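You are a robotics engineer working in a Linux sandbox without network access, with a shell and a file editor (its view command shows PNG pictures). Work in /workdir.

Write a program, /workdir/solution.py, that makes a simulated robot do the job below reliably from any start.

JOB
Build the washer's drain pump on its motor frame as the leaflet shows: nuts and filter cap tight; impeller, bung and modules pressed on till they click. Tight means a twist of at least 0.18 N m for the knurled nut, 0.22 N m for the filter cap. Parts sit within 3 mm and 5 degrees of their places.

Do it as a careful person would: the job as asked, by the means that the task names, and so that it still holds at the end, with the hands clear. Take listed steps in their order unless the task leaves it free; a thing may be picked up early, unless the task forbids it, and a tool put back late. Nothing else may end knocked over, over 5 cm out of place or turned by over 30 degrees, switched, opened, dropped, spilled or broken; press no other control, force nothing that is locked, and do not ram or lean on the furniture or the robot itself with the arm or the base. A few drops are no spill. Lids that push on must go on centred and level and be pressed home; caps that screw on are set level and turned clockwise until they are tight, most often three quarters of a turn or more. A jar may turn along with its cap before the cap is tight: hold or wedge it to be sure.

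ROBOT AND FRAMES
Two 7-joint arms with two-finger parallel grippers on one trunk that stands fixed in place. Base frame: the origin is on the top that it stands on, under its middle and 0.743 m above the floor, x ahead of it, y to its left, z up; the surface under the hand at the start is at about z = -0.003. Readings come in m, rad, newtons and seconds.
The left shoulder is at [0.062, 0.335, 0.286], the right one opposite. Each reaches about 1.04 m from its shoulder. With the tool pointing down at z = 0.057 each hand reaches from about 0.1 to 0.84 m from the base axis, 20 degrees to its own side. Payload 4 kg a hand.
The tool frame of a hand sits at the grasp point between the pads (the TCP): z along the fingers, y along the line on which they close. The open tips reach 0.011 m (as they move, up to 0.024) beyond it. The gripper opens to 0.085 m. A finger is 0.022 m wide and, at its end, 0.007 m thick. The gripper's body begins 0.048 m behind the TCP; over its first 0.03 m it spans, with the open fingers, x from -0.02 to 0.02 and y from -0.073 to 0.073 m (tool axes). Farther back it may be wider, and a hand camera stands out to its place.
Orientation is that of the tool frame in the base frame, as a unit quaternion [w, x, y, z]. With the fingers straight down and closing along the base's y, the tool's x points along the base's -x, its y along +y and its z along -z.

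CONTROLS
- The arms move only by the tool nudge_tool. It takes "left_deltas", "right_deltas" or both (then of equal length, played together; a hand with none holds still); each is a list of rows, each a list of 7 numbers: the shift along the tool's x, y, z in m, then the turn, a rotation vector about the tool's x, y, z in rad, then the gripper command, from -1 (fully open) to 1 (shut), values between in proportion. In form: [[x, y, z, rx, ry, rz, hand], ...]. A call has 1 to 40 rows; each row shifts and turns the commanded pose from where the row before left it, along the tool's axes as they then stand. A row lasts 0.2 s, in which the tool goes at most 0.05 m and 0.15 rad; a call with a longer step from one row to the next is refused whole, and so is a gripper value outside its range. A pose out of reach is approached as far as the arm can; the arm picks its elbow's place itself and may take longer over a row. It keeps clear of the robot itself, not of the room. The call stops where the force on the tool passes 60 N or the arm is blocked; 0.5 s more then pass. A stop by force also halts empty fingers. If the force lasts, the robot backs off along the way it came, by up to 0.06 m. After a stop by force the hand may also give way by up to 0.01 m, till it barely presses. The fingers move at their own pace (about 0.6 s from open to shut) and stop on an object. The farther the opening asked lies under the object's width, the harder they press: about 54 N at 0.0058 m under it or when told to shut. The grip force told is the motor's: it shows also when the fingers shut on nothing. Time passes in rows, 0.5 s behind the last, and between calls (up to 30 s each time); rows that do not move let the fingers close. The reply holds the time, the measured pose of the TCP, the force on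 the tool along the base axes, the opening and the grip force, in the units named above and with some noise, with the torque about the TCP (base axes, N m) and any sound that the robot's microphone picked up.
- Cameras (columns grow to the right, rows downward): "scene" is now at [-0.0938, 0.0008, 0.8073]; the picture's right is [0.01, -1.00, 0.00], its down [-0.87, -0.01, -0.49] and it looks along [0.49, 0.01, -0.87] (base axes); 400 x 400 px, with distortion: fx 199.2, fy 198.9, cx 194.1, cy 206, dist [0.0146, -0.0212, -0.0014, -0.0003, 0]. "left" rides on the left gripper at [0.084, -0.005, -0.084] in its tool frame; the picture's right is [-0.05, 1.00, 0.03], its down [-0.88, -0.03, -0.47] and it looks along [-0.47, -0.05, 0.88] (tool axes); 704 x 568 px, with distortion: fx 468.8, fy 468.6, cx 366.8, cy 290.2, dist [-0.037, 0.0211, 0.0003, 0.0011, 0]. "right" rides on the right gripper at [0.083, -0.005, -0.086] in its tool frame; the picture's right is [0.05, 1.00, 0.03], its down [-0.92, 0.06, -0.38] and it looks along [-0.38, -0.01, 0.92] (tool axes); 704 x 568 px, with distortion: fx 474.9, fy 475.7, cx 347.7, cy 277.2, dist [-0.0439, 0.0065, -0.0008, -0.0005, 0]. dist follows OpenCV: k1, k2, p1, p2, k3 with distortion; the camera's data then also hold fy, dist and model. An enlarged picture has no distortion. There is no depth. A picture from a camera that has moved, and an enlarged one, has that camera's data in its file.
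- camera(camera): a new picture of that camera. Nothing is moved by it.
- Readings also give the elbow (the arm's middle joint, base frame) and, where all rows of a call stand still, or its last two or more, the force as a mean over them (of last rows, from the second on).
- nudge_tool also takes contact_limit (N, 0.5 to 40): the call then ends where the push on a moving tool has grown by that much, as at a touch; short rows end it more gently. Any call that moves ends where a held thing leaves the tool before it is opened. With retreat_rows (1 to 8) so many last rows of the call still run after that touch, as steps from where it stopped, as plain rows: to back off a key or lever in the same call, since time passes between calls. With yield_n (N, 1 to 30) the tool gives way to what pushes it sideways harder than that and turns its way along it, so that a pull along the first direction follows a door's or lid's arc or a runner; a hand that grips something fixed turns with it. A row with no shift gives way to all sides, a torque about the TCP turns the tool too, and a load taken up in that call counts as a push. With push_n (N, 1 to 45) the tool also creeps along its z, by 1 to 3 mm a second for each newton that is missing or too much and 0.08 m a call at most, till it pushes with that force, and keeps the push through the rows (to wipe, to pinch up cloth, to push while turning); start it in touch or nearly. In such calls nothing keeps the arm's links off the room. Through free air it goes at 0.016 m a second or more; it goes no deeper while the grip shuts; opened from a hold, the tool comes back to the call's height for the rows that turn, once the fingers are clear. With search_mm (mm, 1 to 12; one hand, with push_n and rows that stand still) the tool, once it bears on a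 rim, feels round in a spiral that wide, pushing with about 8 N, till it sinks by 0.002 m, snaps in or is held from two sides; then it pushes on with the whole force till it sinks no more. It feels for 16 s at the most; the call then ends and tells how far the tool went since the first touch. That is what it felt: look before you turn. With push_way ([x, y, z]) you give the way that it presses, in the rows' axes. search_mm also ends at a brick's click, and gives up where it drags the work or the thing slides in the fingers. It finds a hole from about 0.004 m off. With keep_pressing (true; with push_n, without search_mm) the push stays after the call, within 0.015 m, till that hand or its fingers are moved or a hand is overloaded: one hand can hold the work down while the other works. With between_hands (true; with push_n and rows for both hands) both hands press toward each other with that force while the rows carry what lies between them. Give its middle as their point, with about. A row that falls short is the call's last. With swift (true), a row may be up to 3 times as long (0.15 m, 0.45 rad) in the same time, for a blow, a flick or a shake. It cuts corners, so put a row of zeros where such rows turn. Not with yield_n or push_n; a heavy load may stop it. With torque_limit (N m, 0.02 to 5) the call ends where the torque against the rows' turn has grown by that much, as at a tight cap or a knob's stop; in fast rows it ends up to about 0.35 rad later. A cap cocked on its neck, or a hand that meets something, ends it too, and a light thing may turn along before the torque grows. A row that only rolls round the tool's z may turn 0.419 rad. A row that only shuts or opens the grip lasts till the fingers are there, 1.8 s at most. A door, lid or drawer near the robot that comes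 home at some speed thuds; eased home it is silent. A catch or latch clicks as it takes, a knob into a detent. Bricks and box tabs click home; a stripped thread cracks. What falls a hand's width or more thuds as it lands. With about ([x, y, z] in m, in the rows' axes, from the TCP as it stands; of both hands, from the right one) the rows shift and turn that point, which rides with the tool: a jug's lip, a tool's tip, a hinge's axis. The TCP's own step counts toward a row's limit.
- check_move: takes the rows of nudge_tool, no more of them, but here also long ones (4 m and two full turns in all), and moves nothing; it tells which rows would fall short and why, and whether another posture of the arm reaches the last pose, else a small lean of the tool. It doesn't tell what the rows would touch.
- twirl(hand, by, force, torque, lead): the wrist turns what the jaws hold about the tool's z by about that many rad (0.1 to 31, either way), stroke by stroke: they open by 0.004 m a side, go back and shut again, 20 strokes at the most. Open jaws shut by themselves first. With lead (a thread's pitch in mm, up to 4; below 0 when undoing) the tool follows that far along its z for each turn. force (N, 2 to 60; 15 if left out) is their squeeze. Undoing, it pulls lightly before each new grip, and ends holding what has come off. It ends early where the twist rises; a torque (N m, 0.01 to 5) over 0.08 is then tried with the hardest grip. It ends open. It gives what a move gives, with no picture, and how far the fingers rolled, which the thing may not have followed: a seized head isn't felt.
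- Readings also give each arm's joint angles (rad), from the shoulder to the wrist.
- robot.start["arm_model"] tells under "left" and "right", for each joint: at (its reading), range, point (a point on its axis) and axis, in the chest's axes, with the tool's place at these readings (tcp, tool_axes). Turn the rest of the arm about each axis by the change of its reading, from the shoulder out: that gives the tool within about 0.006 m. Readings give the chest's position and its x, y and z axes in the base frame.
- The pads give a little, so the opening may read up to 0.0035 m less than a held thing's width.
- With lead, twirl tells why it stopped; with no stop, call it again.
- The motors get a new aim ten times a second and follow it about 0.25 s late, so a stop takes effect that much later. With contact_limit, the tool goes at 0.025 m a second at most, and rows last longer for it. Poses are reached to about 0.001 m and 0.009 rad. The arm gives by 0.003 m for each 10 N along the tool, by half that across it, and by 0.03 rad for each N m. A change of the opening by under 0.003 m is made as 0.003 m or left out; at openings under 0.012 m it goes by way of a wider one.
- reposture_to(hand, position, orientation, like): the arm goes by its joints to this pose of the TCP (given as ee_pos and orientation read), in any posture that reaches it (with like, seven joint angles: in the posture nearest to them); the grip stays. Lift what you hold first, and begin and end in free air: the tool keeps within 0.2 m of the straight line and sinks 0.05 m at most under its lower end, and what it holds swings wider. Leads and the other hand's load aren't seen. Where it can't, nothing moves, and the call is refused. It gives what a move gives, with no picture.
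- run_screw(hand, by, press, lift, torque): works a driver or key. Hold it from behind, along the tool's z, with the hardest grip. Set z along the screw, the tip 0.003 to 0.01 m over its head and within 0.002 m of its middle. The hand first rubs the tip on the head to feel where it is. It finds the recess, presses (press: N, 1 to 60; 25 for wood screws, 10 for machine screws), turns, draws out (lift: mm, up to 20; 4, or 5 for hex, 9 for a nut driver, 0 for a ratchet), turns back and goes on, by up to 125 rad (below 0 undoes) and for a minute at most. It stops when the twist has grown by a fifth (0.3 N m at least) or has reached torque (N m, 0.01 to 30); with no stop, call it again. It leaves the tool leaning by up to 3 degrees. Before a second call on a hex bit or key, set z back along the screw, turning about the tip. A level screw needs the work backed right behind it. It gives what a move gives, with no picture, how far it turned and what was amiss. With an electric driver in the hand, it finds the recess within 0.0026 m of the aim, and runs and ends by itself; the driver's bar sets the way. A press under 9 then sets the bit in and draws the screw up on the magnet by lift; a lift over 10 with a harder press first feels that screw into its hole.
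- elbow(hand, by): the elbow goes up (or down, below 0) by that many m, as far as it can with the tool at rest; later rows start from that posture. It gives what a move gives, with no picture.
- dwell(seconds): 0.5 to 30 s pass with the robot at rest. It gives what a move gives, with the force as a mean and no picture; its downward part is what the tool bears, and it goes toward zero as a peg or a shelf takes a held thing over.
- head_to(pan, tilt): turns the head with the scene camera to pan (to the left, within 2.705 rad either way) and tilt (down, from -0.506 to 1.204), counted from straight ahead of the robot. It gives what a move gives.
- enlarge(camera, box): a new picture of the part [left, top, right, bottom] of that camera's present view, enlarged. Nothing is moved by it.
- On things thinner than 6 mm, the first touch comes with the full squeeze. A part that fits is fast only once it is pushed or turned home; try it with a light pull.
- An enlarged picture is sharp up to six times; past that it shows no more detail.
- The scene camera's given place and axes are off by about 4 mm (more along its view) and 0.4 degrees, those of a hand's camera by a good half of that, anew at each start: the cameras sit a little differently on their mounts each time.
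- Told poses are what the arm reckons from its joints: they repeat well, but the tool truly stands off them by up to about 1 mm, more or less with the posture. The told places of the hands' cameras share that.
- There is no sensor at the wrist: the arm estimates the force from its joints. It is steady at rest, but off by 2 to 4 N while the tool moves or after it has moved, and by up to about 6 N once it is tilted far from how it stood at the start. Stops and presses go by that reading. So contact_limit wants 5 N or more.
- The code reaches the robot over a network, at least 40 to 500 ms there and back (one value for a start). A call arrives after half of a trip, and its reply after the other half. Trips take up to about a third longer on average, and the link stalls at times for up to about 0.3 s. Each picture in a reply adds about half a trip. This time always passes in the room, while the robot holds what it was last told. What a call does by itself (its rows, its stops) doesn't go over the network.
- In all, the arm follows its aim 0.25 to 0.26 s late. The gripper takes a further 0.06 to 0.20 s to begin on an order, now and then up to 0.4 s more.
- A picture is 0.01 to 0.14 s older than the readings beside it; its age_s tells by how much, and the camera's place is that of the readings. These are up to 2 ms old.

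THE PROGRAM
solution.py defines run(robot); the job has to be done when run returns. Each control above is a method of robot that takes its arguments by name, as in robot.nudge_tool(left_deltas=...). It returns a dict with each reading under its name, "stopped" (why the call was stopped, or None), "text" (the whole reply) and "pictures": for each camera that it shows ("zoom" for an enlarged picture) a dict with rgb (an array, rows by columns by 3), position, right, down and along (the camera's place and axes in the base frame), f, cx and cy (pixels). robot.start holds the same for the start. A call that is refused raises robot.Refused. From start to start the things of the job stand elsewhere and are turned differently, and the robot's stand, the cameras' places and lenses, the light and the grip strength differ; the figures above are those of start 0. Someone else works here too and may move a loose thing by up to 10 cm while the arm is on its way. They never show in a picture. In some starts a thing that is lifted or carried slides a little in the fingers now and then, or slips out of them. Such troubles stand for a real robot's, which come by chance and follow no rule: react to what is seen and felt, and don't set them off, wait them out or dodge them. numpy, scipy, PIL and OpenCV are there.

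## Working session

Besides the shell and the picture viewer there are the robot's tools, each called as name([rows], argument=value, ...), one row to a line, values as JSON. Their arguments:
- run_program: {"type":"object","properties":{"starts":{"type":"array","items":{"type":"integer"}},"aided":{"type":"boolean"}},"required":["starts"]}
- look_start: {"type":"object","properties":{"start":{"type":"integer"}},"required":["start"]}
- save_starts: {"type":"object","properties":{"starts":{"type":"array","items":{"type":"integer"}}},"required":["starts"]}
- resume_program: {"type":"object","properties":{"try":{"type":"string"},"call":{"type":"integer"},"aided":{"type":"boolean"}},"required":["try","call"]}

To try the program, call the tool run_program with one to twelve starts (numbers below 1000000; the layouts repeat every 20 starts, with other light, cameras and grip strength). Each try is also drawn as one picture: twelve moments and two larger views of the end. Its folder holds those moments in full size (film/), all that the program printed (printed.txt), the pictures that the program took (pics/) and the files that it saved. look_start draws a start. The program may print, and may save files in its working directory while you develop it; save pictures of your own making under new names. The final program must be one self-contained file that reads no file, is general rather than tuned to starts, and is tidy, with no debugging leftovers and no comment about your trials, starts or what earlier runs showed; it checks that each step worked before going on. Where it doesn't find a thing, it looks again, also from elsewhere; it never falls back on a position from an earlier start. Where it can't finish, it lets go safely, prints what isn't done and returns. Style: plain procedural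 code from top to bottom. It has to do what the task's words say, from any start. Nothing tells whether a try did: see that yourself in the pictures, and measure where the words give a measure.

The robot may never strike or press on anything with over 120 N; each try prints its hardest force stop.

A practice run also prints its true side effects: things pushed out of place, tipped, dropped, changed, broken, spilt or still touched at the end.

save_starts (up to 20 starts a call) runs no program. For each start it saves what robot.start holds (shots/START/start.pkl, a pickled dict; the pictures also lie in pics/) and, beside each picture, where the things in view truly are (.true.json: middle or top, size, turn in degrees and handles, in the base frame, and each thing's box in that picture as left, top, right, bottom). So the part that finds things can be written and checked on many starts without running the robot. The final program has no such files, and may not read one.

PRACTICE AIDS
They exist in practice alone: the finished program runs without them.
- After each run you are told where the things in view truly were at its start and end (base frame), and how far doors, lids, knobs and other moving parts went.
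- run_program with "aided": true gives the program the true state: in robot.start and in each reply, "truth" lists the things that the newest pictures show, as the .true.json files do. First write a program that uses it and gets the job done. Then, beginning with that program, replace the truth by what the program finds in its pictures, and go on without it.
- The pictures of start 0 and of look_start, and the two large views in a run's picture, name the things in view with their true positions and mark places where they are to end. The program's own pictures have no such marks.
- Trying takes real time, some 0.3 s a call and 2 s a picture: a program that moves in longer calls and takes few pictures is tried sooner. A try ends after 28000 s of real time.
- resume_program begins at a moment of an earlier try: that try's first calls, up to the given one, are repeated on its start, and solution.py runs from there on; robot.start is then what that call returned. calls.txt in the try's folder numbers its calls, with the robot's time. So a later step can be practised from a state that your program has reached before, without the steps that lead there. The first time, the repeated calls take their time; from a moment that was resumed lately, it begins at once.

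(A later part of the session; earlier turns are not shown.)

run_program(starts=[1,2,3,4,8,10,11,14,15,16], aided=true)

```text
start 1: the program ran to its end; ended at 43 s after 28 calls; force stops 0; side effects: none; picture: runs/008_start1/film.png
truly, at the start (base frame, m): magnet rotor middle [0.215, -0.096, 0.022], turned -88.0 degrees; copper coil middle [0.717, -0.303, 0.005], turned 85.0 degrees; copper coil middle [0.409, 0.209, 0.005], turned 84.0 degrees; bearing plate middle [0.426, 0.344, 0.014], turned -88.0 degrees; shaft seal middle [0.302, 0.122, -0.003], turned -171.0 degrees; housing gasket middle [0.267, 0.35, -0.005]; pump housing middle [0.553, -0.228, 0.021], turned -91.0 degrees; rubber buffer middle [0.339, -0.111, -0.004], turned -176.0 degrees; rubber buffer middle [0.386, 0.038, -0.004], turned -23.0 degrees; lint filter middle [0.458, -0.358, 0.013], turned 115.0 degrees; impeller middle [0.483, 0.159, -0.001], turned 136.0 degrees; knurled nut middle [0.473, -0.294, -0.001], turned -116.0 degrees; knurled nut middle [0.239, -0.174, -0.001], turned -133.0 degrees; filter cap middle [0.37, -0.032, 0.012], turned 61.0 degrees; drain bung middle [0.309, 0.193, 0.001], turned -63.0 degrees; cut-out module middle [0.243, 0.167, -0.001], turned -96.0 degrees
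truly, at the end (base frame, m): magnet rotor middle [0.215, -0.096, 0.022], turned -88.0 degrees; copper coil middle [0.717, -0.303, 0.005], turned 85.0 degrees; copper coil middle [0.409, 0.209, 0.005], turned 84.0 degrees; bearing plate middle [0.426, 0.344, 0.014], turned -88.0 degrees; shaft seal middle [0.302, 0.122, -0.003], turned -171.0 degrees; housing gasket middle [0.267, 0.35, -0.005]; pump housing middle [0.553, -0.228, 0.021], turned -91.0 degrees; rubber buffer middle [0.339, -0.111, -0.004], turned -176.0 degrees; rubber buffer middle [0.386, 0.038, -0.004], turned -23.0 degrees; lint filter middle [0.458, -0.358, 0.013], turned 115.0 degrees; impeller middle [0.483, 0.159, -0.001], turned 136.0 degrees; knurled nut middle [0.473, -0.294, -0.001], turned -116.0 degrees; knurled nut middle [0.239, -0.174, -0.001], turned -133.0 degrees; filter cap middle [0.37, -0.032, 0.012], turned 61.0 degrees; drain bung middle [0.309, 0.193, 0.001], turned -63.0 degrees; cut-out module middle [0.243, 0.167, -0.001], turned -96.0 degrees

start 2: the program ran to its end; ended at 49 s after 28 calls; force stops 0; side effects: none; picture: runs/008_start2/film.png
truly, at the start (base frame, m): magnet rotor middle [0.355, -0.176, 0.029], turned -24.0 degrees; copper coil middle [0.233, 0.324, 0.011], turned -47.0 degrees; copper coil middle [0.294, 0.254, 0.011], turned 158.0 degrees; bearing plate middle [0.418, 0.385, 0.015], turned 79.0 degrees; shaft seal middle [0.233, -0.025, 0.003], turned -83.0 degrees; housing gasket middle [0.091, 0.163, 0.001]; pump housing middle [0.462, -0.152, 0.028], turned -91.0 degrees; rubber buffer middle [0.327, 0.109, 0.002], turned -53.0 degrees; rubber buffer middle [0.366, -0.308, 0.002], turned 133.0 degrees; lint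 filter middle [0.645, 0.282, 0.019], turned -77.0 degrees; impeller middle [0.224, 0.035, 0.004], turned -60.0 degrees; knurled nut middle [0.355, -0.089, 0.005], turned -11.0 degrees; knurled nut middle [0.166, 0.223, 0.005], turned 154.0 degrees; filter cap middle [0.503, -0.306, 0.018], turned -119.0 degrees; drain bung middle [0.338, 0.029, 0.006], turned 66.0 degrees; cut-out module middle [0.496, -0.249, 0.005], turned -175.0 degrees
truly, at the end (base frame, m): magnet rotor middle [0.355, -0.176, 0.029], turned -24.0 degrees; copper coil middle [0.233, 0.324, 0.011], turned -47.0 degrees; copper coil middle [0.294, 0.254, 0.011], turned 158.0 degrees; bearing plate middle [0.418, 0.385, 0.015], turned 79.0 degrees; shaft seal middle [0.233, -0.025, 0.003], turned -83.0 degrees; housing gasket middle [0.091, 0.163, 0.001]; pump housing middle [0.462, -0.152, 0.028], turned -91.0 degrees; rubber buffer middle [0.327, 0.109, 0.002], turned -53.0 degrees; lint filter middle [0.645, 0.282, 0.019], turned -77.0 degrees; impeller middle [0.224, 0.035, 0.004], turned -60.0 degrees; knurled nut middle [0.355, -0.089, 0.005], turned -11.0 degrees; knurled nut middle [0.166, 0.223, 0.005], turned 154.0 degrees; filter cap middle [0.503, -0.306, 0.018], turned -119.0 degrees; drain bung middle [0.338, 0.029, 0.006], turned 66.0 degrees; cut-out module middle [0.496, -0.249, 0.005], turned -175.0 degrees; capacitor module middle [0.181, -0.305, 0.005], turned 141.0 degrees

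start 3: the program ran to its end; ended at 44 s after 28 calls; force stops 0; side effects: none; picture: runs/008_start3/film.png
truly, at the start (base frame, m): magnet rotor middle [0.343, 0.491, 0.025], turned 40.0 degrees; copper coil middle [0.234, 0.131, 0.009], turned 176.0 degrees; copper coil middle [0.318, 0.33, 0.009], turned 52.0 degrees; bearing plate middle [0.266, 0.232, 0.005], turned 174.0 degrees; shaft seal middle [0.344, -0.245, 0.001], turned -55.0 degrees; housing gasket middle [0.345, 0.546, -0.001]; pump housing middle [0.421, -0.089, 0.024], turned -99.0 degrees; rubber buffer middle [0.292, 0.158, 0.0], turned 173.0 degrees; rubber buffer middle [0.525, 0.168, 0.0], turned 169.0 degrees; lint filter middle [0.514, 0.319, 0.017], turned 80.0 degrees; impeller middle [0.36, 0.407, 0.002], turned -133.0 degrees; knurled nut middle [0.554, 0.409, 0.003], turned -16.0 degrees; knurled nut middle [0.215, -0.162, 0.003], turned -1.0 degrees; filter cap middle [0.479, -0.217, 0.015], turned 33.0 degrees; drain bung middle [0.325, 0.049, 0.004], turned -137.0 degrees; cut-out module middle [0.484, 0.056, 0.003], turned 164.0 degrees
truly, at the end (base frame, m): magnet rotor middle [0.343, 0.491, 0.025], turned 40.0 degrees; copper coil middle [0.234, 0.131, 0.009], turned 176.0 degrees; copper coil middle [0.318, 0.33, 0.009], turned 52.0 degrees; bearing plate middle [0.266, 0.232, 0.005], turned 174.0 degrees; shaft seal middle [0.344, -0.245, 0.001], turned -55.0 degrees; housing gasket middle [0.345, 0.546, -0.001]; pump housing middle [0.421, -0.089, 0.024], turned -99.0 degrees; rubber buffer middle [0.525, 0.168, 0.0], turned 169.0 degrees; lint filter middle [0.514, 0.319, 0.017], turned 80.0 degrees; impeller middle [0.36, 0.407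, 0.002], turned -133.0 degrees; knurled nut middle [0.554, 0.409, 0.003], turned -16.0 degrees; knurled nut middle [0.215, -0.162, 0.003], turned -1.0 degrees; filter cap middle [0.479, -0.217, 0.015], turned 33.0 degrees; cut-out module middle [0.484, 0.056, 0.003], turned 164.0 degrees; capacitor module middle [0.506, 0.249, 0.003], turned 167.0 degrees; door seal pack middle [0.596, 0.662, 0.037], turned -75.0 degrees

start 4: the program ran to its end; ended at 40 s after 28 calls; force stops 0; side effects: none; picture: runs/008_start4/film.png
truly, at the start (base frame, m): 
truly, at the end (base frame, m): magnet rotor middle [0.278, 0.111, 0.029], turned -164.0 degrees; copper coil middle [0.368, 0.128, 0.012], turned 176.0 degrees; copper coil middle [0.318, -0.187, 0.012], turned 154.0 degrees; bearing plate middle [0.272, 0.349, 0.008], turned 67.0 degrees; shaft seal middle [0.494, 0.302, 0.004], turned -51.0 degrees; housing gasket middle [0.186, 0.326, 0.002]; pump housing middle [0.415, -0.089, 0.028], turned 164.0 degrees; lint filter middle [0.422, 0.227, 0.02], turned -55.0 degrees; impeller middle [0.422, 0.311, 0.005], turned 168.0 degrees; knurled nut middle [0.194, -0.004, 0.006], turned -25.0 degrees; knurled nut middle [0.156, -0.263, 0.006], turned 55.0 degrees; filter cap middle [0.459, -0.298, 0.018], turned 150.0 degrees; cut-out module middle [0.347, 0.071, 0.006], turned -180.0 degrees; capacitor module middle [0.315, 0.142, 0.006], turned -1.0 degrees; drive belt pack middle [0.332, -0.438, 0.028], turned -84.0 degrees; door seal pack middle [0.669, 0.616, 0.042], turned -99.0 degrees

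start 8: the program ran to its end; ended at 43 s after 28 calls; force stops 0; side effects: none; picture: runs/008_start8/film.png
truly, at the start (base frame, m): magnet rotor middle [0.446, 0.127, 0.024], turned 25.0 degrees; copper coil middle [0.429, -0.217, 0.007], turned -11.0 degrees; copper coil middle [0.304, -0.229, 0.007], turned -56.0 degrees; bearing plate middle [0.485, 0.287, 0.014], turned 29.0 degrees; shaft seal middle [0.411, -0.496, -0.001], turned -164.0 degrees; housing gasket middle [0.275, 0.013, -0.003]; pump housing middle [0.489, -0.388, 0.023], turned -162.0 degrees; lint filter middle [0.292, -0.353, 0.015], turned -56.0 degrees; impeller middle [0.297, -0.51, 0.0], turned -114.0 degrees; knurled nut middle [0.3, -0.074, 0.0], turned 60.0 degrees; knurled nut middle [0.375, -0.154, 0.0], turned -62.0 degrees; filter cap middle [0.379, 0.014, 0.014], turned 30.0 degrees; cut-out module middle [0.368, -0.393, 0.0], turned 82.0 degrees; capacitor module middle [0.573, -0.151, 0.0], turned 174.0 degrees; drive belt pack middle [0.434, -0.612, 0.023], turned -71.0 degrees; leaflet middle [0.703, -0.089, 0.124], turned -84.0 degrees
truly, at the end (base frame, m): magnet rotor middle [0.446, 0.127, 0.024], turned 25.0 degrees; copper coil middle [0.429, -0.217, 0.007], turned -11.0 degrees; copper coil middle [0.304, -0.229, 0.007], turned -56.0 degrees; bearing plate middle [0.485, 0.287, 0.014], turned 29.0 degrees; shaft seal middle [0.411, -0.496, -0.001], turned -164.0 degrees; housing gasket middle [0.275, 0.013, -0.003]; pump housing middle [0.489, -0.388, 0.023], turned -162.0 degrees; lint filter middle [0.292, -0.353, 0.015], turned -56.0 degrees; impeller middle [0.297, -0.51, 0.0], turned -114.0 degrees; knurled nut middle [0.3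, -0.074, 0.0], turned 60.0 degrees; knurled nut middle [0.375, -0.154, 0.0], turned -62.0 degrees; filter cap middle [0.379, 0.014, 0.014], turned 30.0 degrees; cut-out module middle [0.368, -0.393, 0.0], turned 82.0 degrees; capacitor module middle [0.573, -0.151, 0.0], turned 174.0 degrees; door seal pack middle [0.576, 0.47, 0.039], turned -87.0 degrees; drive belt pack middle [0.434, -0.612, 0.023], turned -71.0 degrees

start 10: the program ran to its end; ended at 42 s after 28 calls; force stops 0; side effects: none; picture: runs/008_start10/film.png
truly, at the start (base frame, m): magnet rotor middle [0.387, 0.141, 0.028], turned -27.0 degrees; copper coil middle [0.553, 0.187, 0.011], turned -104.0 degrees; copper coil middle [0.348, 0.017, 0.011], turned 52.0 degrees; bearing plate middle [0.228, 0.22, 0.012], turned 129.0 degrees; shaft seal middle [0.442, 0.202, 0.002], turned 28.0 degrees; housing gasket middle [0.324, 0.083, 0.0]; pump housing middle [0.565, -0.196, 0.027], turned -79.0 degrees; rubber buffer middle [0.325, -0.161, 0.001], turned 106.0 degrees; rubber buffer middle [0.243, 0.256, 0.001], turned 159.0 degrees; lint filter middle [0.484, -0.318, 0.019], turned -92.0 degrees; knurled nut middle [0.405, -0.107, 0.004], turned 169.0 degrees; knurled nut middle [0.379, -0.226, 0.004], turned 114.0 degrees; filter cap middle [0.553, -0.315, 0.017], turned -110.0 degrees; drain bung middle [0.414, -0.15, 0.006], turned 58.0 degrees; cut-out module middle [0.225, -0.125, 0.004], turned -29.0 degrees; capacitor module middle [0.417, -0.187, 0.004], turned 84.0 degrees
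truly, at the end (base frame, m): magnet rotor middle [0.387, 0.141, 0.028], turned -27.0 degrees; copper coil middle [0.553, 0.187, 0.011], turned -104.0 degrees; copper coil middle [0.348, 0.017, 0.011], turned 52.0 degrees; bearing plate middle [0.228, 0.22, 0.012], turned 129.0 degrees; shaft seal middle [0.442, 0.202, 0.002], turned 28.0 degrees; housing gasket middle [0.324, 0.083, 0.0]; pump housing middle [0.565, -0.196, 0.027], turned -79.0 degrees; rubber buffer middle [0.325, -0.161, 0.001], turned 106.0 degrees; rubber buffer middle [0.243, 0.256, 0.001], turned 159.0 degrees; lint filter middle [0.484, -0.318, 0.019], turned -92.0 degrees; knurled nut middle [0.405, -0.107, 0.004], turned 169.0 degrees; knurled nut middle [0.379, -0.226, 0.004], turned 114.0 degrees; filter cap middle [0.553, -0.315, 0.017], turned -110.0 degrees; drain bung middle [0.414, -0.15, 0.006], turned 58.0 degrees; cut-out module middle [0.225, -0.125, 0.004], turned -29.0 degrees; capacitor module middle [0.417, -0.187, 0.004], turned 84.0 degrees

start 11: the program ran to its end; ended at 38 s after 28 calls; force stops 0; side effects: none; picture: runs/008_start11/film.png
truly, at the start (base frame, m): magnet rotor middle [0.444, -0.009, 0.029], turned -173.0 degrees; copper coil middle [0.306, 0.369, 0.011], turned 153.0 degrees; copper coil middle [0.347, -0.105, 0.011], turned -177.0 degrees; bearing plate middle [0.245, 0.198, 0.008], turned 166.0 degrees; shaft seal middle [0.495, -0.227, 0.003], turned 43.0 degrees; housing gasket middle [0.212, 0.45, 0.001]; pump housing middle [0.542, -0.063, 0.028], turned 21.0 degrees; rubber buffer middle [0.453, -0.151, 0.002], turned -92.0 degrees; rubber buffer middle [0.291, -0.062, 0.002], turned -80.0 degrees; lint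 filter middle [0.189, 0.08, 0.02], turned -84.0 degrees; impeller middle [0.325, 0.054, 0.005], turned -168.0 degrees; knurled nut middle [0.511, -0.284, 0.005], turned 130.0 degrees; knurled nut middle [0.542, 0.04, 0.005], turned -175.0 degrees; filter cap middle [0.606, -0.183, 0.018], turned 55.0 degrees; cut-out module middle [0.465, 0.357, 0.005], turned -54.0 degrees; capacitor module middle [0.353, 0.415, 0.005], turned -57.0 degrees
truly, at the end (base frame, m): magnet rotor middle [0.444, -0.009, 0.029], turned -173.0 degrees; copper coil middle [0.306, 0.369, 0.011], turned 153.0 degrees; copper coil middle [0.347, -0.105, 0.011], turned -177.0 degrees; bearing plate middle [0.245, 0.198, 0.008], turned 166.0 degrees; shaft seal middle [0.495, -0.227, 0.003], turned 43.0 degrees; housing gasket middle [0.212, 0.45, 0.001]; pump housing middle [0.542, -0.063, 0.028], turned 21.0 degrees; lint filter middle [0.189, 0.08, 0.02], turned -84.0 degrees; impeller middle [0.325, 0.054, 0.005], turned -168.0 degrees; knurled nut middle [0.511, -0.284, 0.005], turned 130.0 degrees; knurled nut middle [0.542, 0.04, 0.005], turned -175.0 degrees; filter cap middle [0.606, -0.183, 0.018], turned 55.0 degrees; cut-out module middle [0.465, 0.357, 0.005], turned -54.0 degrees; capacitor module middle [0.353, 0.415, 0.005], turned -57.0 degrees; door seal pack middle [0.52, 0.638, 0.044], turned -85.0 degrees; drive belt pack middle [0.363, -0.394, 0.027], turned -78.0 degrees

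start 14: the program ran to its end; ended at 40 s after 28 calls; force stops 0; side effects: none; picture: runs/008_start14/film.png
truly, at the start (base frame, m): magnet rotor middle [0.222, 0.161, 0.025], turned -130.0 degrees; copper coil middle [0.293, 0.123, 0.008], turned -132.0 degrees; copper coil middle [0.628, 0.346, 0.008], turned 91.0 degrees; bearing plate middle [0.42, 0.216, 0.011], turned 89.0 degrees; shaft seal middle [0.357, 0.03, -0.001], turned -12.0 degrees; housing gasket middle [0.31, 0.464, -0.002]; pump housing middle [0.462, -0.125, 0.024], turned -167.0 degrees; rubber buffer middle [0.463, 0.391, -0.001], turned -26.0 degrees; rubber buffer middle [0.423, -0.334, -0.001], turned 4.0 degrees; lint filter middle [0.26, -0.309, 0.016], turned -78.0 degrees; impeller middle [0.412, -0.252, 0.001], turned 166.0 degrees; knurled nut middle [0.581, -0.219, 0.001], turned 156.0 degrees; knurled nut middle [0.187, -0.177, 0.001], turned -176.0 degrees; filter cap middle [0.506, -0.277, 0.014], turned -177.0 degrees; drain bung middle [0.556, 0.069, 0.003], turned 23.0 degrees; capacitor module middle [0.291, -0.135, 0.001], turned -97.0 degrees
truly, at the end (base frame, m): magnet rotor middle [0.222, 0.161, 0.025], turned -130.0 degrees; copper coil middle [0.293, 0.123, 0.008], turned -132.0 degrees; copper coil middle [0.628, 0.346, 0.008], turned 91.0 degrees; bearing plate middle [0.42, 0.216, 0.011], turned 89.0 degrees; shaft seal middle [0.357, 0.03, -0.001], turned -12.0 degrees; housing gasket middle [0.31, 0.464, -0.002]; pump housing middle [0.462, -0.125, 0.024], turned -167.0 degrees; rubber buffer middle [0.463, 0.391, -0.001], turned -26.0 degrees; lint filter middle [0.26, -0.309, 0.016], turned -78.0 degrees; knurled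 nut middle [0.581, -0.219, 0.001], turned 156.0 degrees; knurled nut middle [0.187, -0.177, 0.001], turned -176.0 degrees; filter cap middle [0.506, -0.277, 0.014], turned -177.0 degrees; drain bung middle [0.556, 0.069, 0.003], turned 23.0 degrees; capacitor module middle [0.291, -0.135, 0.001], turned -97.0 degrees; drive belt pack middle [0.325, -0.459, 0.024], turned 85.0 degrees; door seal pack middle [0.698, 0.568, 0.038], turned -153.0 degrees

start 15: the program ran to its end; ended at 39 s after 28 calls; force stops 0; side effects: none; picture: runs/008_start15/film.png
truly, at the start (base frame, m): magnet rotor middle [0.254, -0.36, 0.03], turned 141.0 degrees; copper coil middle [0.475, 0.053, 0.012], turned -38.0 degrees; copper coil middle [0.555, 0.149, 0.012], turned -3.0 degrees; bearing plate middle [0.329, -0.046, 0.014], turned 51.0 degrees; shaft seal middle [0.601, -0.387, 0.004], turned -89.0 degrees; housing gasket middle [0.192, 0.067, 0.002]; pump housing middle [0.486, -0.324, 0.029], turned -98.0 degrees; rubber buffer middle [0.273, -0.18, 0.003], turned -23.0 degrees; rubber buffer middle [0.356, -0.171, 0.003], turned 94.0 degrees; lint filter middle [0.547, -0.093, 0.021], turned -91.0 degrees; impeller middle [0.549, 0.282, 0.006], turned 18.0 degrees; knurled nut middle [0.384, -0.244, 0.006], turned 89.0 degrees; knurled nut middle [0.328, 0.192, 0.006], turned -176.0 degrees; filter cap middle [0.481, -0.473, 0.019], turned 23.0 degrees; drain bung middle [0.616, -0.473, 0.007], turned 16.0 degrees; cut-out module middle [0.534, -0.205, 0.006], turned -168.0 degrees
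truly, at the end (base frame, m): magnet rotor middle [0.254, -0.36, 0.03], turned 141.0 degrees; copper coil middle [0.475, 0.053, 0.012], turned -38.0 degrees; copper coil middle [0.555, 0.149, 0.012], turned -3.0 degrees; bearing plate middle [0.329, -0.046, 0.014], turned 51.0 degrees; shaft seal middle [0.601, -0.387, 0.004], turned -89.0 degrees; housing gasket middle [0.192, 0.067, 0.002]; pump housing middle [0.486, -0.324, 0.029], turned -98.0 degrees; rubber buffer middle [0.356, -0.171, 0.003], turned 94.0 degrees; lint filter middle [0.547, -0.093, 0.021], turned -91.0 degrees; impeller middle [0.549, 0.282, 0.006], turned 18.0 degrees; knurled nut middle [0.384, -0.244, 0.006], turned 89.0 degrees; knurled nut middle [0.328, 0.192, 0.006], turned -176.0 degrees; filter cap middle [0.481, -0.473, 0.019], turned 23.0 degrees; drain bung middle [0.616, -0.473, 0.007], turned 16.0 degrees; cut-out module middle [0.534, -0.205, 0.006], turned -168.0 degrees; capacitor module middle [0.365, -0.445, 0.006], turned 174.0 degrees

start 16: the program ran to its end; ended at 44 s after 28 calls; force stops 0; side effects: none; picture: runs/008_start16/film.png
truly, at the start (base frame, m): magnet rotor middle [0.314, 0.534, 0.024], turned -131.0 degrees; copper coil middle [0.106, 0.009, 0.007], turned 49.0 degrees; copper coil middle [0.274, 0.5, 0.007], turned -130.0 degrees; bearing plate middle [0.584, 0.428, 0.003], turned 120.0 degrees; shaft seal middle [0.381, -0.167, -0.002], turned -98.0 degrees; housing gasket middle [0.341, 0.372, -0.004]; pump housing middle [0.455, -0.04, 0.023], turned -80.0 degrees; rubber buffer middle [0.461, 0.551, -0.003], turned 92.0 degrees; rubber buffer middle [0.284, 0.255, -0.003], turned -120.0 degrees; lint filter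 middle [0.475, -0.223, 0.015], turned -92.0 degrees; impeller middle [0.339, 0.251, 0.0], turned 152.0 degrees; knurled nut middle [0.271, 0.083, 0.0], turned 112.0 degrees; knurled nut middle [0.407, -0.294, 0.0], turned -100.0 degrees; filter cap middle [0.318, 0.158, 0.013], turned -102.0 degrees; drain bung middle [0.293, -0.125, 0.002], turned 42.0 degrees; cut-out module middle [0.246, 0.181, 0.0], turned -112.0 degrees
truly, at the end (base frame, m): magnet rotor middle [0.314, 0.534, 0.024], turned -131.0 degrees; copper coil middle [0.106, 0.009, 0.007], turned 49.0 degrees; copper coil middle [0.274, 0.5, 0.007], turned -130.0 degrees; bearing plate middle [0.584, 0.428, 0.003], turned 120.0 degrees; housing gasket middle [0.341, 0.372, -0.004]; pump housing middle [0.455, -0.04, 0.023], turned -80.0 degrees; rubber buffer middle [0.461, 0.551, -0.003], turned 92.0 degrees; rubber buffer middle [0.284, 0.255, -0.003], turned -120.0 degrees; lint filter middle [0.475, -0.223, 0.015], turned -92.0 degrees; impeller middle [0.339, 0.251, 0.0], turned 152.0 degrees; knurled nut middle [0.271, 0.083, 0.0], turned 112.0 degrees; knurled nut middle [0.407, -0.294, 0.0], turned -100.0 degrees; filter cap middle [0.318, 0.158, 0.013], turned -102.0 degrees; cut-out module middle [0.246, 0.181, 0.0], turned -112.0 degrees; capacitor module middle [0.062, -0.075, 0.0], turned -94.0 degrees; drive belt pack middle [0.258, -0.351, 0.093], turned -135.0 degrees
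```

```bash
cd /workdir; df -h . | tail -1; du -sh runs
```

```text
/dev/vda        252G  1.9G   80G   3% /
425M	runs
```

```bash
cd /workdir && ls -la . src dev runs tmp | head -150 && cat src/10_geom.py src/25_hand.py
```

```text
.:
total 60
drwxr-xr-x  9 agent agent  4096 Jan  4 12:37 .
drwxr-xr-x 22 root  root   4096 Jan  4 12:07 ..
drwxr-xr-x  2 agent agent  4096 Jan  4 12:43 dev
drwxr-xr-x  2 agent agent  4096 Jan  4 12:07 pics
drwxr-xr-x 17 agent agent  4096 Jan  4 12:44 runs
drwxr-xr-x 22 agent agent  4096 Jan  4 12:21 shots
-rw-r--r--  1 agent agent 22591 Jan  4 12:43 solution.py
drwxr-xr-x  2 agent agent  4096 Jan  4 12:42 src
drwxr-xr-x  3 agent agent  4096 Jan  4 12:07 start0
drwxr-xr-x  2 agent agent  4096 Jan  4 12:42 tmp

dev:
total 64
drwxr-xr-x 2 agent agent 4096 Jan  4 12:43 .
drwxr-xr-x 9 agent agent 4096 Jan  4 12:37 ..
-rw-r--r-- 1 agent agent 4188 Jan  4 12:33 base0.py
-rw-r--r-- 1 agent agent 2211 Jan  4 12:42 cal.py
-rw-r--r-- 1 agent agent 7224 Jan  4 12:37 dims.py
-rw-r--r-- 1 agent agent  758 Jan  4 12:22 e1.py
-rw-r--r-- 1 agent agent 1617 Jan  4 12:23 e2.py
-rw-r--r-- 1 agent agent 2281 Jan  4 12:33 e3.py
-rw-r--r-- 1 agent agent 2576 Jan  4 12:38 e4.py
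-rw-r--r-- 1 agent agent  939 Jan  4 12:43 e5.py
-rw-r--r-- 1 agent agent 1292 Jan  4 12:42 hand.py
-rw-r--r-- 1 agent agent  681 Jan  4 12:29 mont.py
-rw-r--r-- 1 agent agent 3863 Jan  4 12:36 tri.py
-rw-r--r-- 1 agent agent  673 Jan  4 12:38 truth.py

runs:
total 68
drwxr-xr-x 17 agent agent 4096 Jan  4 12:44 .
drwxr-xr-x  9 agent agent 4096 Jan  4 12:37 ..
drwxr-xr-x  3 agent agent 4096 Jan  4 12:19 002_start0
drwxr-xr-x  4 agent agent 4096 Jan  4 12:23 004_start0
drwxr-xr-x  4 agent agent 4096 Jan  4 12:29 005_start0
drwxr-xr-x  4 agent agent 4096 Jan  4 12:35 006_start20
drwxr-xr-x  4 agent agent 4096 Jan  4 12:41 007_start0
drwxr-xr-x  4 agent agent 4096 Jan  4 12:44 008_start1
drwxr-xr-x  4 agent agent 4096 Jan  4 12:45 008_start10
drwxr-xr-x  4 agent agent 4096 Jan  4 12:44 008_start11
drwxr-xr-x  4 agent agent 4096 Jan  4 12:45 008_start14
drwxr-xr-x  4 agent agent 4096 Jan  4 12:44 008_start15
drwxr-xr-x  4 agent agent 4096 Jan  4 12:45 008_start16
drwxr-xr-x  4 agent agent 4096 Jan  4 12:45 008_start2
drwxr-xr-x  4 agent agent 4096 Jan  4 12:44 008_start3
drwxr-xr-x  4 agent agent 4096 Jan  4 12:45 008_start4
drwxr-xr-x  4 agent agent 4096 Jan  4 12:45 008_start8

src:
total 40
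drwxr-xr-x 2 agent agent 4096 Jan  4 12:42 .
drwxr-xr-x 9 agent agent 4096 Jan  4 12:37 ..
-rw-r--r-- 1 agent agent 5746 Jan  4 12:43 10_geom.py
-rw-r--r-- 1 agent agent 1261 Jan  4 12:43 25_hand.py
-rw-r--r-- 1 agent agent 6283 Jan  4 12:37 30_fit.py
-rw-r--r-- 1 agent agent 5594 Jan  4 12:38 40_motion.py
-rw-r--r-- 1 agent agent 2768 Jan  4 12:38 50_look.py

tmp:
total 18900
drwxr-xr-x 2 agent agent    4096 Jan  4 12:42 .
drwxr-xr-x 9 agent agent    4096 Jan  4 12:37 ..
-rw-r--r-- 1 agent agent 1254975 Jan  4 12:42 a.png
-rw-r--r-- 1 agent agent 2475711 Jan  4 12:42 b.png
-rw-r--r-- 1 agent agent 2397689 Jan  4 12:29 c.png
-rw-r--r-- 1 agent agent 2056735 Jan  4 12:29 d.png
-rw-r--r-- 1 agent agent 2207816 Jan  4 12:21 sc0.png
-rw-r--r-- 1 agent agent 2185130 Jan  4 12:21 sc1.png
-rw-r--r-- 1 agent agent 2221246 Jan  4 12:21 sc2.png
-rw-r--r-- 1 agent agent 2160197 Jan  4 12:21 sc3.png
-rw-r--r-- 1 agent agent 2358694 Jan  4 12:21 sc4.png
-rw-r--r-- 1 agent agent     457 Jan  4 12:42 trim0.pkl
import cv2
import numpy as np
from scipy import ndimage
from scipy.optimize import least_squares
from scipy.spatial.transform import Rotation

MM = 0.001
X, Y, Z = np.eye(3)
HANDS = ("left", "right")


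# ---------------------------------------------------------------- poses (4 x 4 matrices)

def turn(vector):
    return cv2.Rodrigues(np.asarray(vector, float))[0]


def turn_vector(matrix):
    return Rotation.from_matrix(matrix[:3, :3]).as_rotvec()


def pose(place=(0, 0, 0), axes=np.eye(3)):
    result = np.eye(4)
    result[:3, :3], result[:3, 3] = axes, place
    return result


def spin(vector):
    return pose(axes=turn(vector))


def inverse(a):
    return pose(-a[:3, :3].T @ a[:3, 3], a[:3, :3].T)


def apply(a, points):
    return points @ a[:3, :3].T + a[:3, 3]


def raised(a, height):
    return pose(height * Z) @ a


def yaw_of(a):
    return np.arctan2(a[1, 0], a[0, 0])


def wrap(angle, period=2 * np.pi):
    return (angle + period / 2) % period - period / 2


def length(vectors):
    return np.linalg.norm(vectors, axis=-1)


def unit(vectors):
    return vectors / (length(vectors)[..., None] + 1e-12)


def gap(a, b):
    """Distance and angle between two poses."""
    return length(a[:3, 3] - b[:3, 3]), length(turn_vector(inverse(a) @ b))


# ---------------------------------------------------------------- shapes
# A shape is a list of convex solids. Each has corner points, bounding planes, the planes of
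# its bore (if any) and rims: closed runs of points that show as edges from one side.

def circle(radius, height, count=40):
    angles = np.arange(count) * 2 * np.pi / count
    return np.c_[radius * np.cos(angles), radius * np.sin(angles), np.full(count, float(height))]


def oblong(half_x, half_y, height):
    return np.array([[half_x, half_y, height], [-half_x, half_y, height],
                     [-half_x, -half_y, height], [half_x, -half_y, height]], float)


def walls(outline):
    normals = unit(np.cross(np.roll(outline, -1, 0) - outline, Z))
    return np.c_[normals, -(normals * outline).sum(1)]


def solid(points, outline, low, high, bore, rims, at):
    planes = np.vstack([walls(outline), [0, 0, 1, -high], [0, 0, -1, low]])
    body = dict(points=np.vstack(points), planes=planes, rims=rims,
                bore=np.zeros((0, 4)) if bore is None else walls(bore))
    return placed([body], pose((*at, 0)))


def disc(radius, low, high, bevel=0.0, bore=0.0, bore_bevel=0.0, at=(0, 0)):
    points = [circle(radius - bevel, low), circle(radius, low + bevel),
              circle(radius, high - bevel), circle(radius - bevel, high)]
    rims = []
    for height, side in ((high, 1), (low, -1)):
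        rims.append((circle(radius, height - side * bevel), side * Z))
        if bore:
            rims.append((circle(bore, height - side * bore_bevel), side * Z))
    return solid(points, circle(radius - bevel / 2, 0, 20), low, high,
                 circle(1.02 * bore + bore_bevel, 0, 20) if bore else None, rims, at)


def block(size_x, size_y, low, high, rounding=0.0, hole=(0, 0), at=(0, 0)):
    half_x, half_y = size_x / 2 - rounding, size_y / 2 - rounding
    core = np.vstack([oblong(half_x, half_y, low + rounding), oblong(half_x, half_y, high - rounding)])
    ball = np.vstack([circle(np.cos(a), np.sin(a), 12) for a in np.radians(range(-90, 91, 30))])
    points = (core[:, None] + rounding * ball).reshape(-1, 3) if rounding else core
    edge = 0.7 * rounding
    rims = []
    for height, side in ((high, 1), (low, -1)):
        if rounding < 0.7:
            rims.append((oblong(half_x + edge, half_y + edge, height - side * (rounding - edge)), side * Z))
        if hole[0]:
            rims.append((oblong(hole[0] / 2, hole[1] / 2, height), side * Z))
    return solid([points], oblong(half_x + edge, half_y + edge, 0), low + rounding - edge,
                 high - rounding + edge, oblong(hole[0] / 2, hole[1] / 2, 0) if hole[0] else None, rims, at)


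def placed(shape, a, scale=1.0):
    def moved(planes):
        normals = planes[:, :3] @ a[:3, :3].T
        return np.c_[normals, scale * planes[:, 3] - normals @ a[:3, 3]]
    return [dict(body, points=apply(a, scale * body["points"]), planes=moved(body["planes"]),
                 bore=moved(body["bore"]),
                 rims=[(apply(a, scale * rim), a[:3, :3] @ side) for rim, side in body["rims"]])
            for body in shape]


def pair(shape):
    """The shape and its mirror image across the plane x = 0."""
    return shape + placed(shape, pose(axes=np.diag([-1, 1, 1])))


def corners(shape):
    return np.vstack([body["points"] for body in shape])


def hidden(points, eye, shape, owner=None):
    """Which points the solids hide from the eye; owner names a solid that a point ignores."""
    result = np.zeros(len(points), bool)
    rays = unit(eye - points)
    for index, body in enumerate(shape):
        middle = body["points"].mean(0)
        reach = length(body["points"] - middle).max()
        near = ~result & (length(np.cross(middle - points, rays)) < reach)
        near = np.flatnonzero(near if owner is None else near & (owner != index))
        normals, offsets = body["planes"][:, :3], body["planes"][:, 3] + 0.08 * MM
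        slope = rays[near] @ normals.T + 1e-12
        crossing = -(points[near] @ normals.T + offsets) / slope
        enters = np.where(slope < 0, crossing, 0).max(1, initial=0)
        leaves = np.where(slope > 0, crossing, 1).min(1, initial=1)
        blocked = leaves > enters
        if len(body["bore"]):
            ends = points[near] + np.array([enters, leaves])[..., None] * rays[near]
            blocked &= (ends @ body["bore"][:, :3].T + body["bore"][:, 3]).max((0, 2), initial=0) > 0.08 * MM
        result[near] = blocked
    return result


def tip_reach(opening):
    """How far the finger tips stand beyond the TCP at this opening."""
    return np.sqrt(0.0575 ** 2 - (opening / 2 - 0.0057) ** 2) - 0.033


def finger_shape(opening):
    """Both fingers with their links, in the tool's frame."""
    tip, pad = tip_reach(opening) / MM, opening / 2 / MM
    knuckle, root = np.array([0, pad + 25.5, tip - 51]), np.array([0, 53 + 0.25 * pad, -66 - 0.5 * pad])
    along = unit(knuckle - root)
    finger = (block(22, 7.5, tip - 38, tip, at=(0, pad + 3.75))
              + block(15, 8, tip - 40, tip - 6, at=(0, pad + 10))
              + block(31, 17, -62, tip - 36, at=(0, pad + 7.5))
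              + placed(block(30, 16, -8, length(knuckle - root) + 8),
                       pose(root, np.array([X, np.cross(along, X), along]).T)))
    return placed(finger + placed(finger, spin(np.pi * Z)), np.eye(4), MM)


def wrist_shape(mount):
    """The gripper's body, the wrist and what rides on them, in the tool's frame."""
    body = (block(42, 100, -100, -58) + disc(44, -330, -98) + block(24, 40, -126, -86, at=(-45, 0))
            + block(50, 100, -165, -125, at=(55, 0)) + block(50, 12, -130, -100, at=(60, 0)))
    return placed(body, np.eye(4), MM) + placed(block(28, 28, -32, -2), mount, MM)
```

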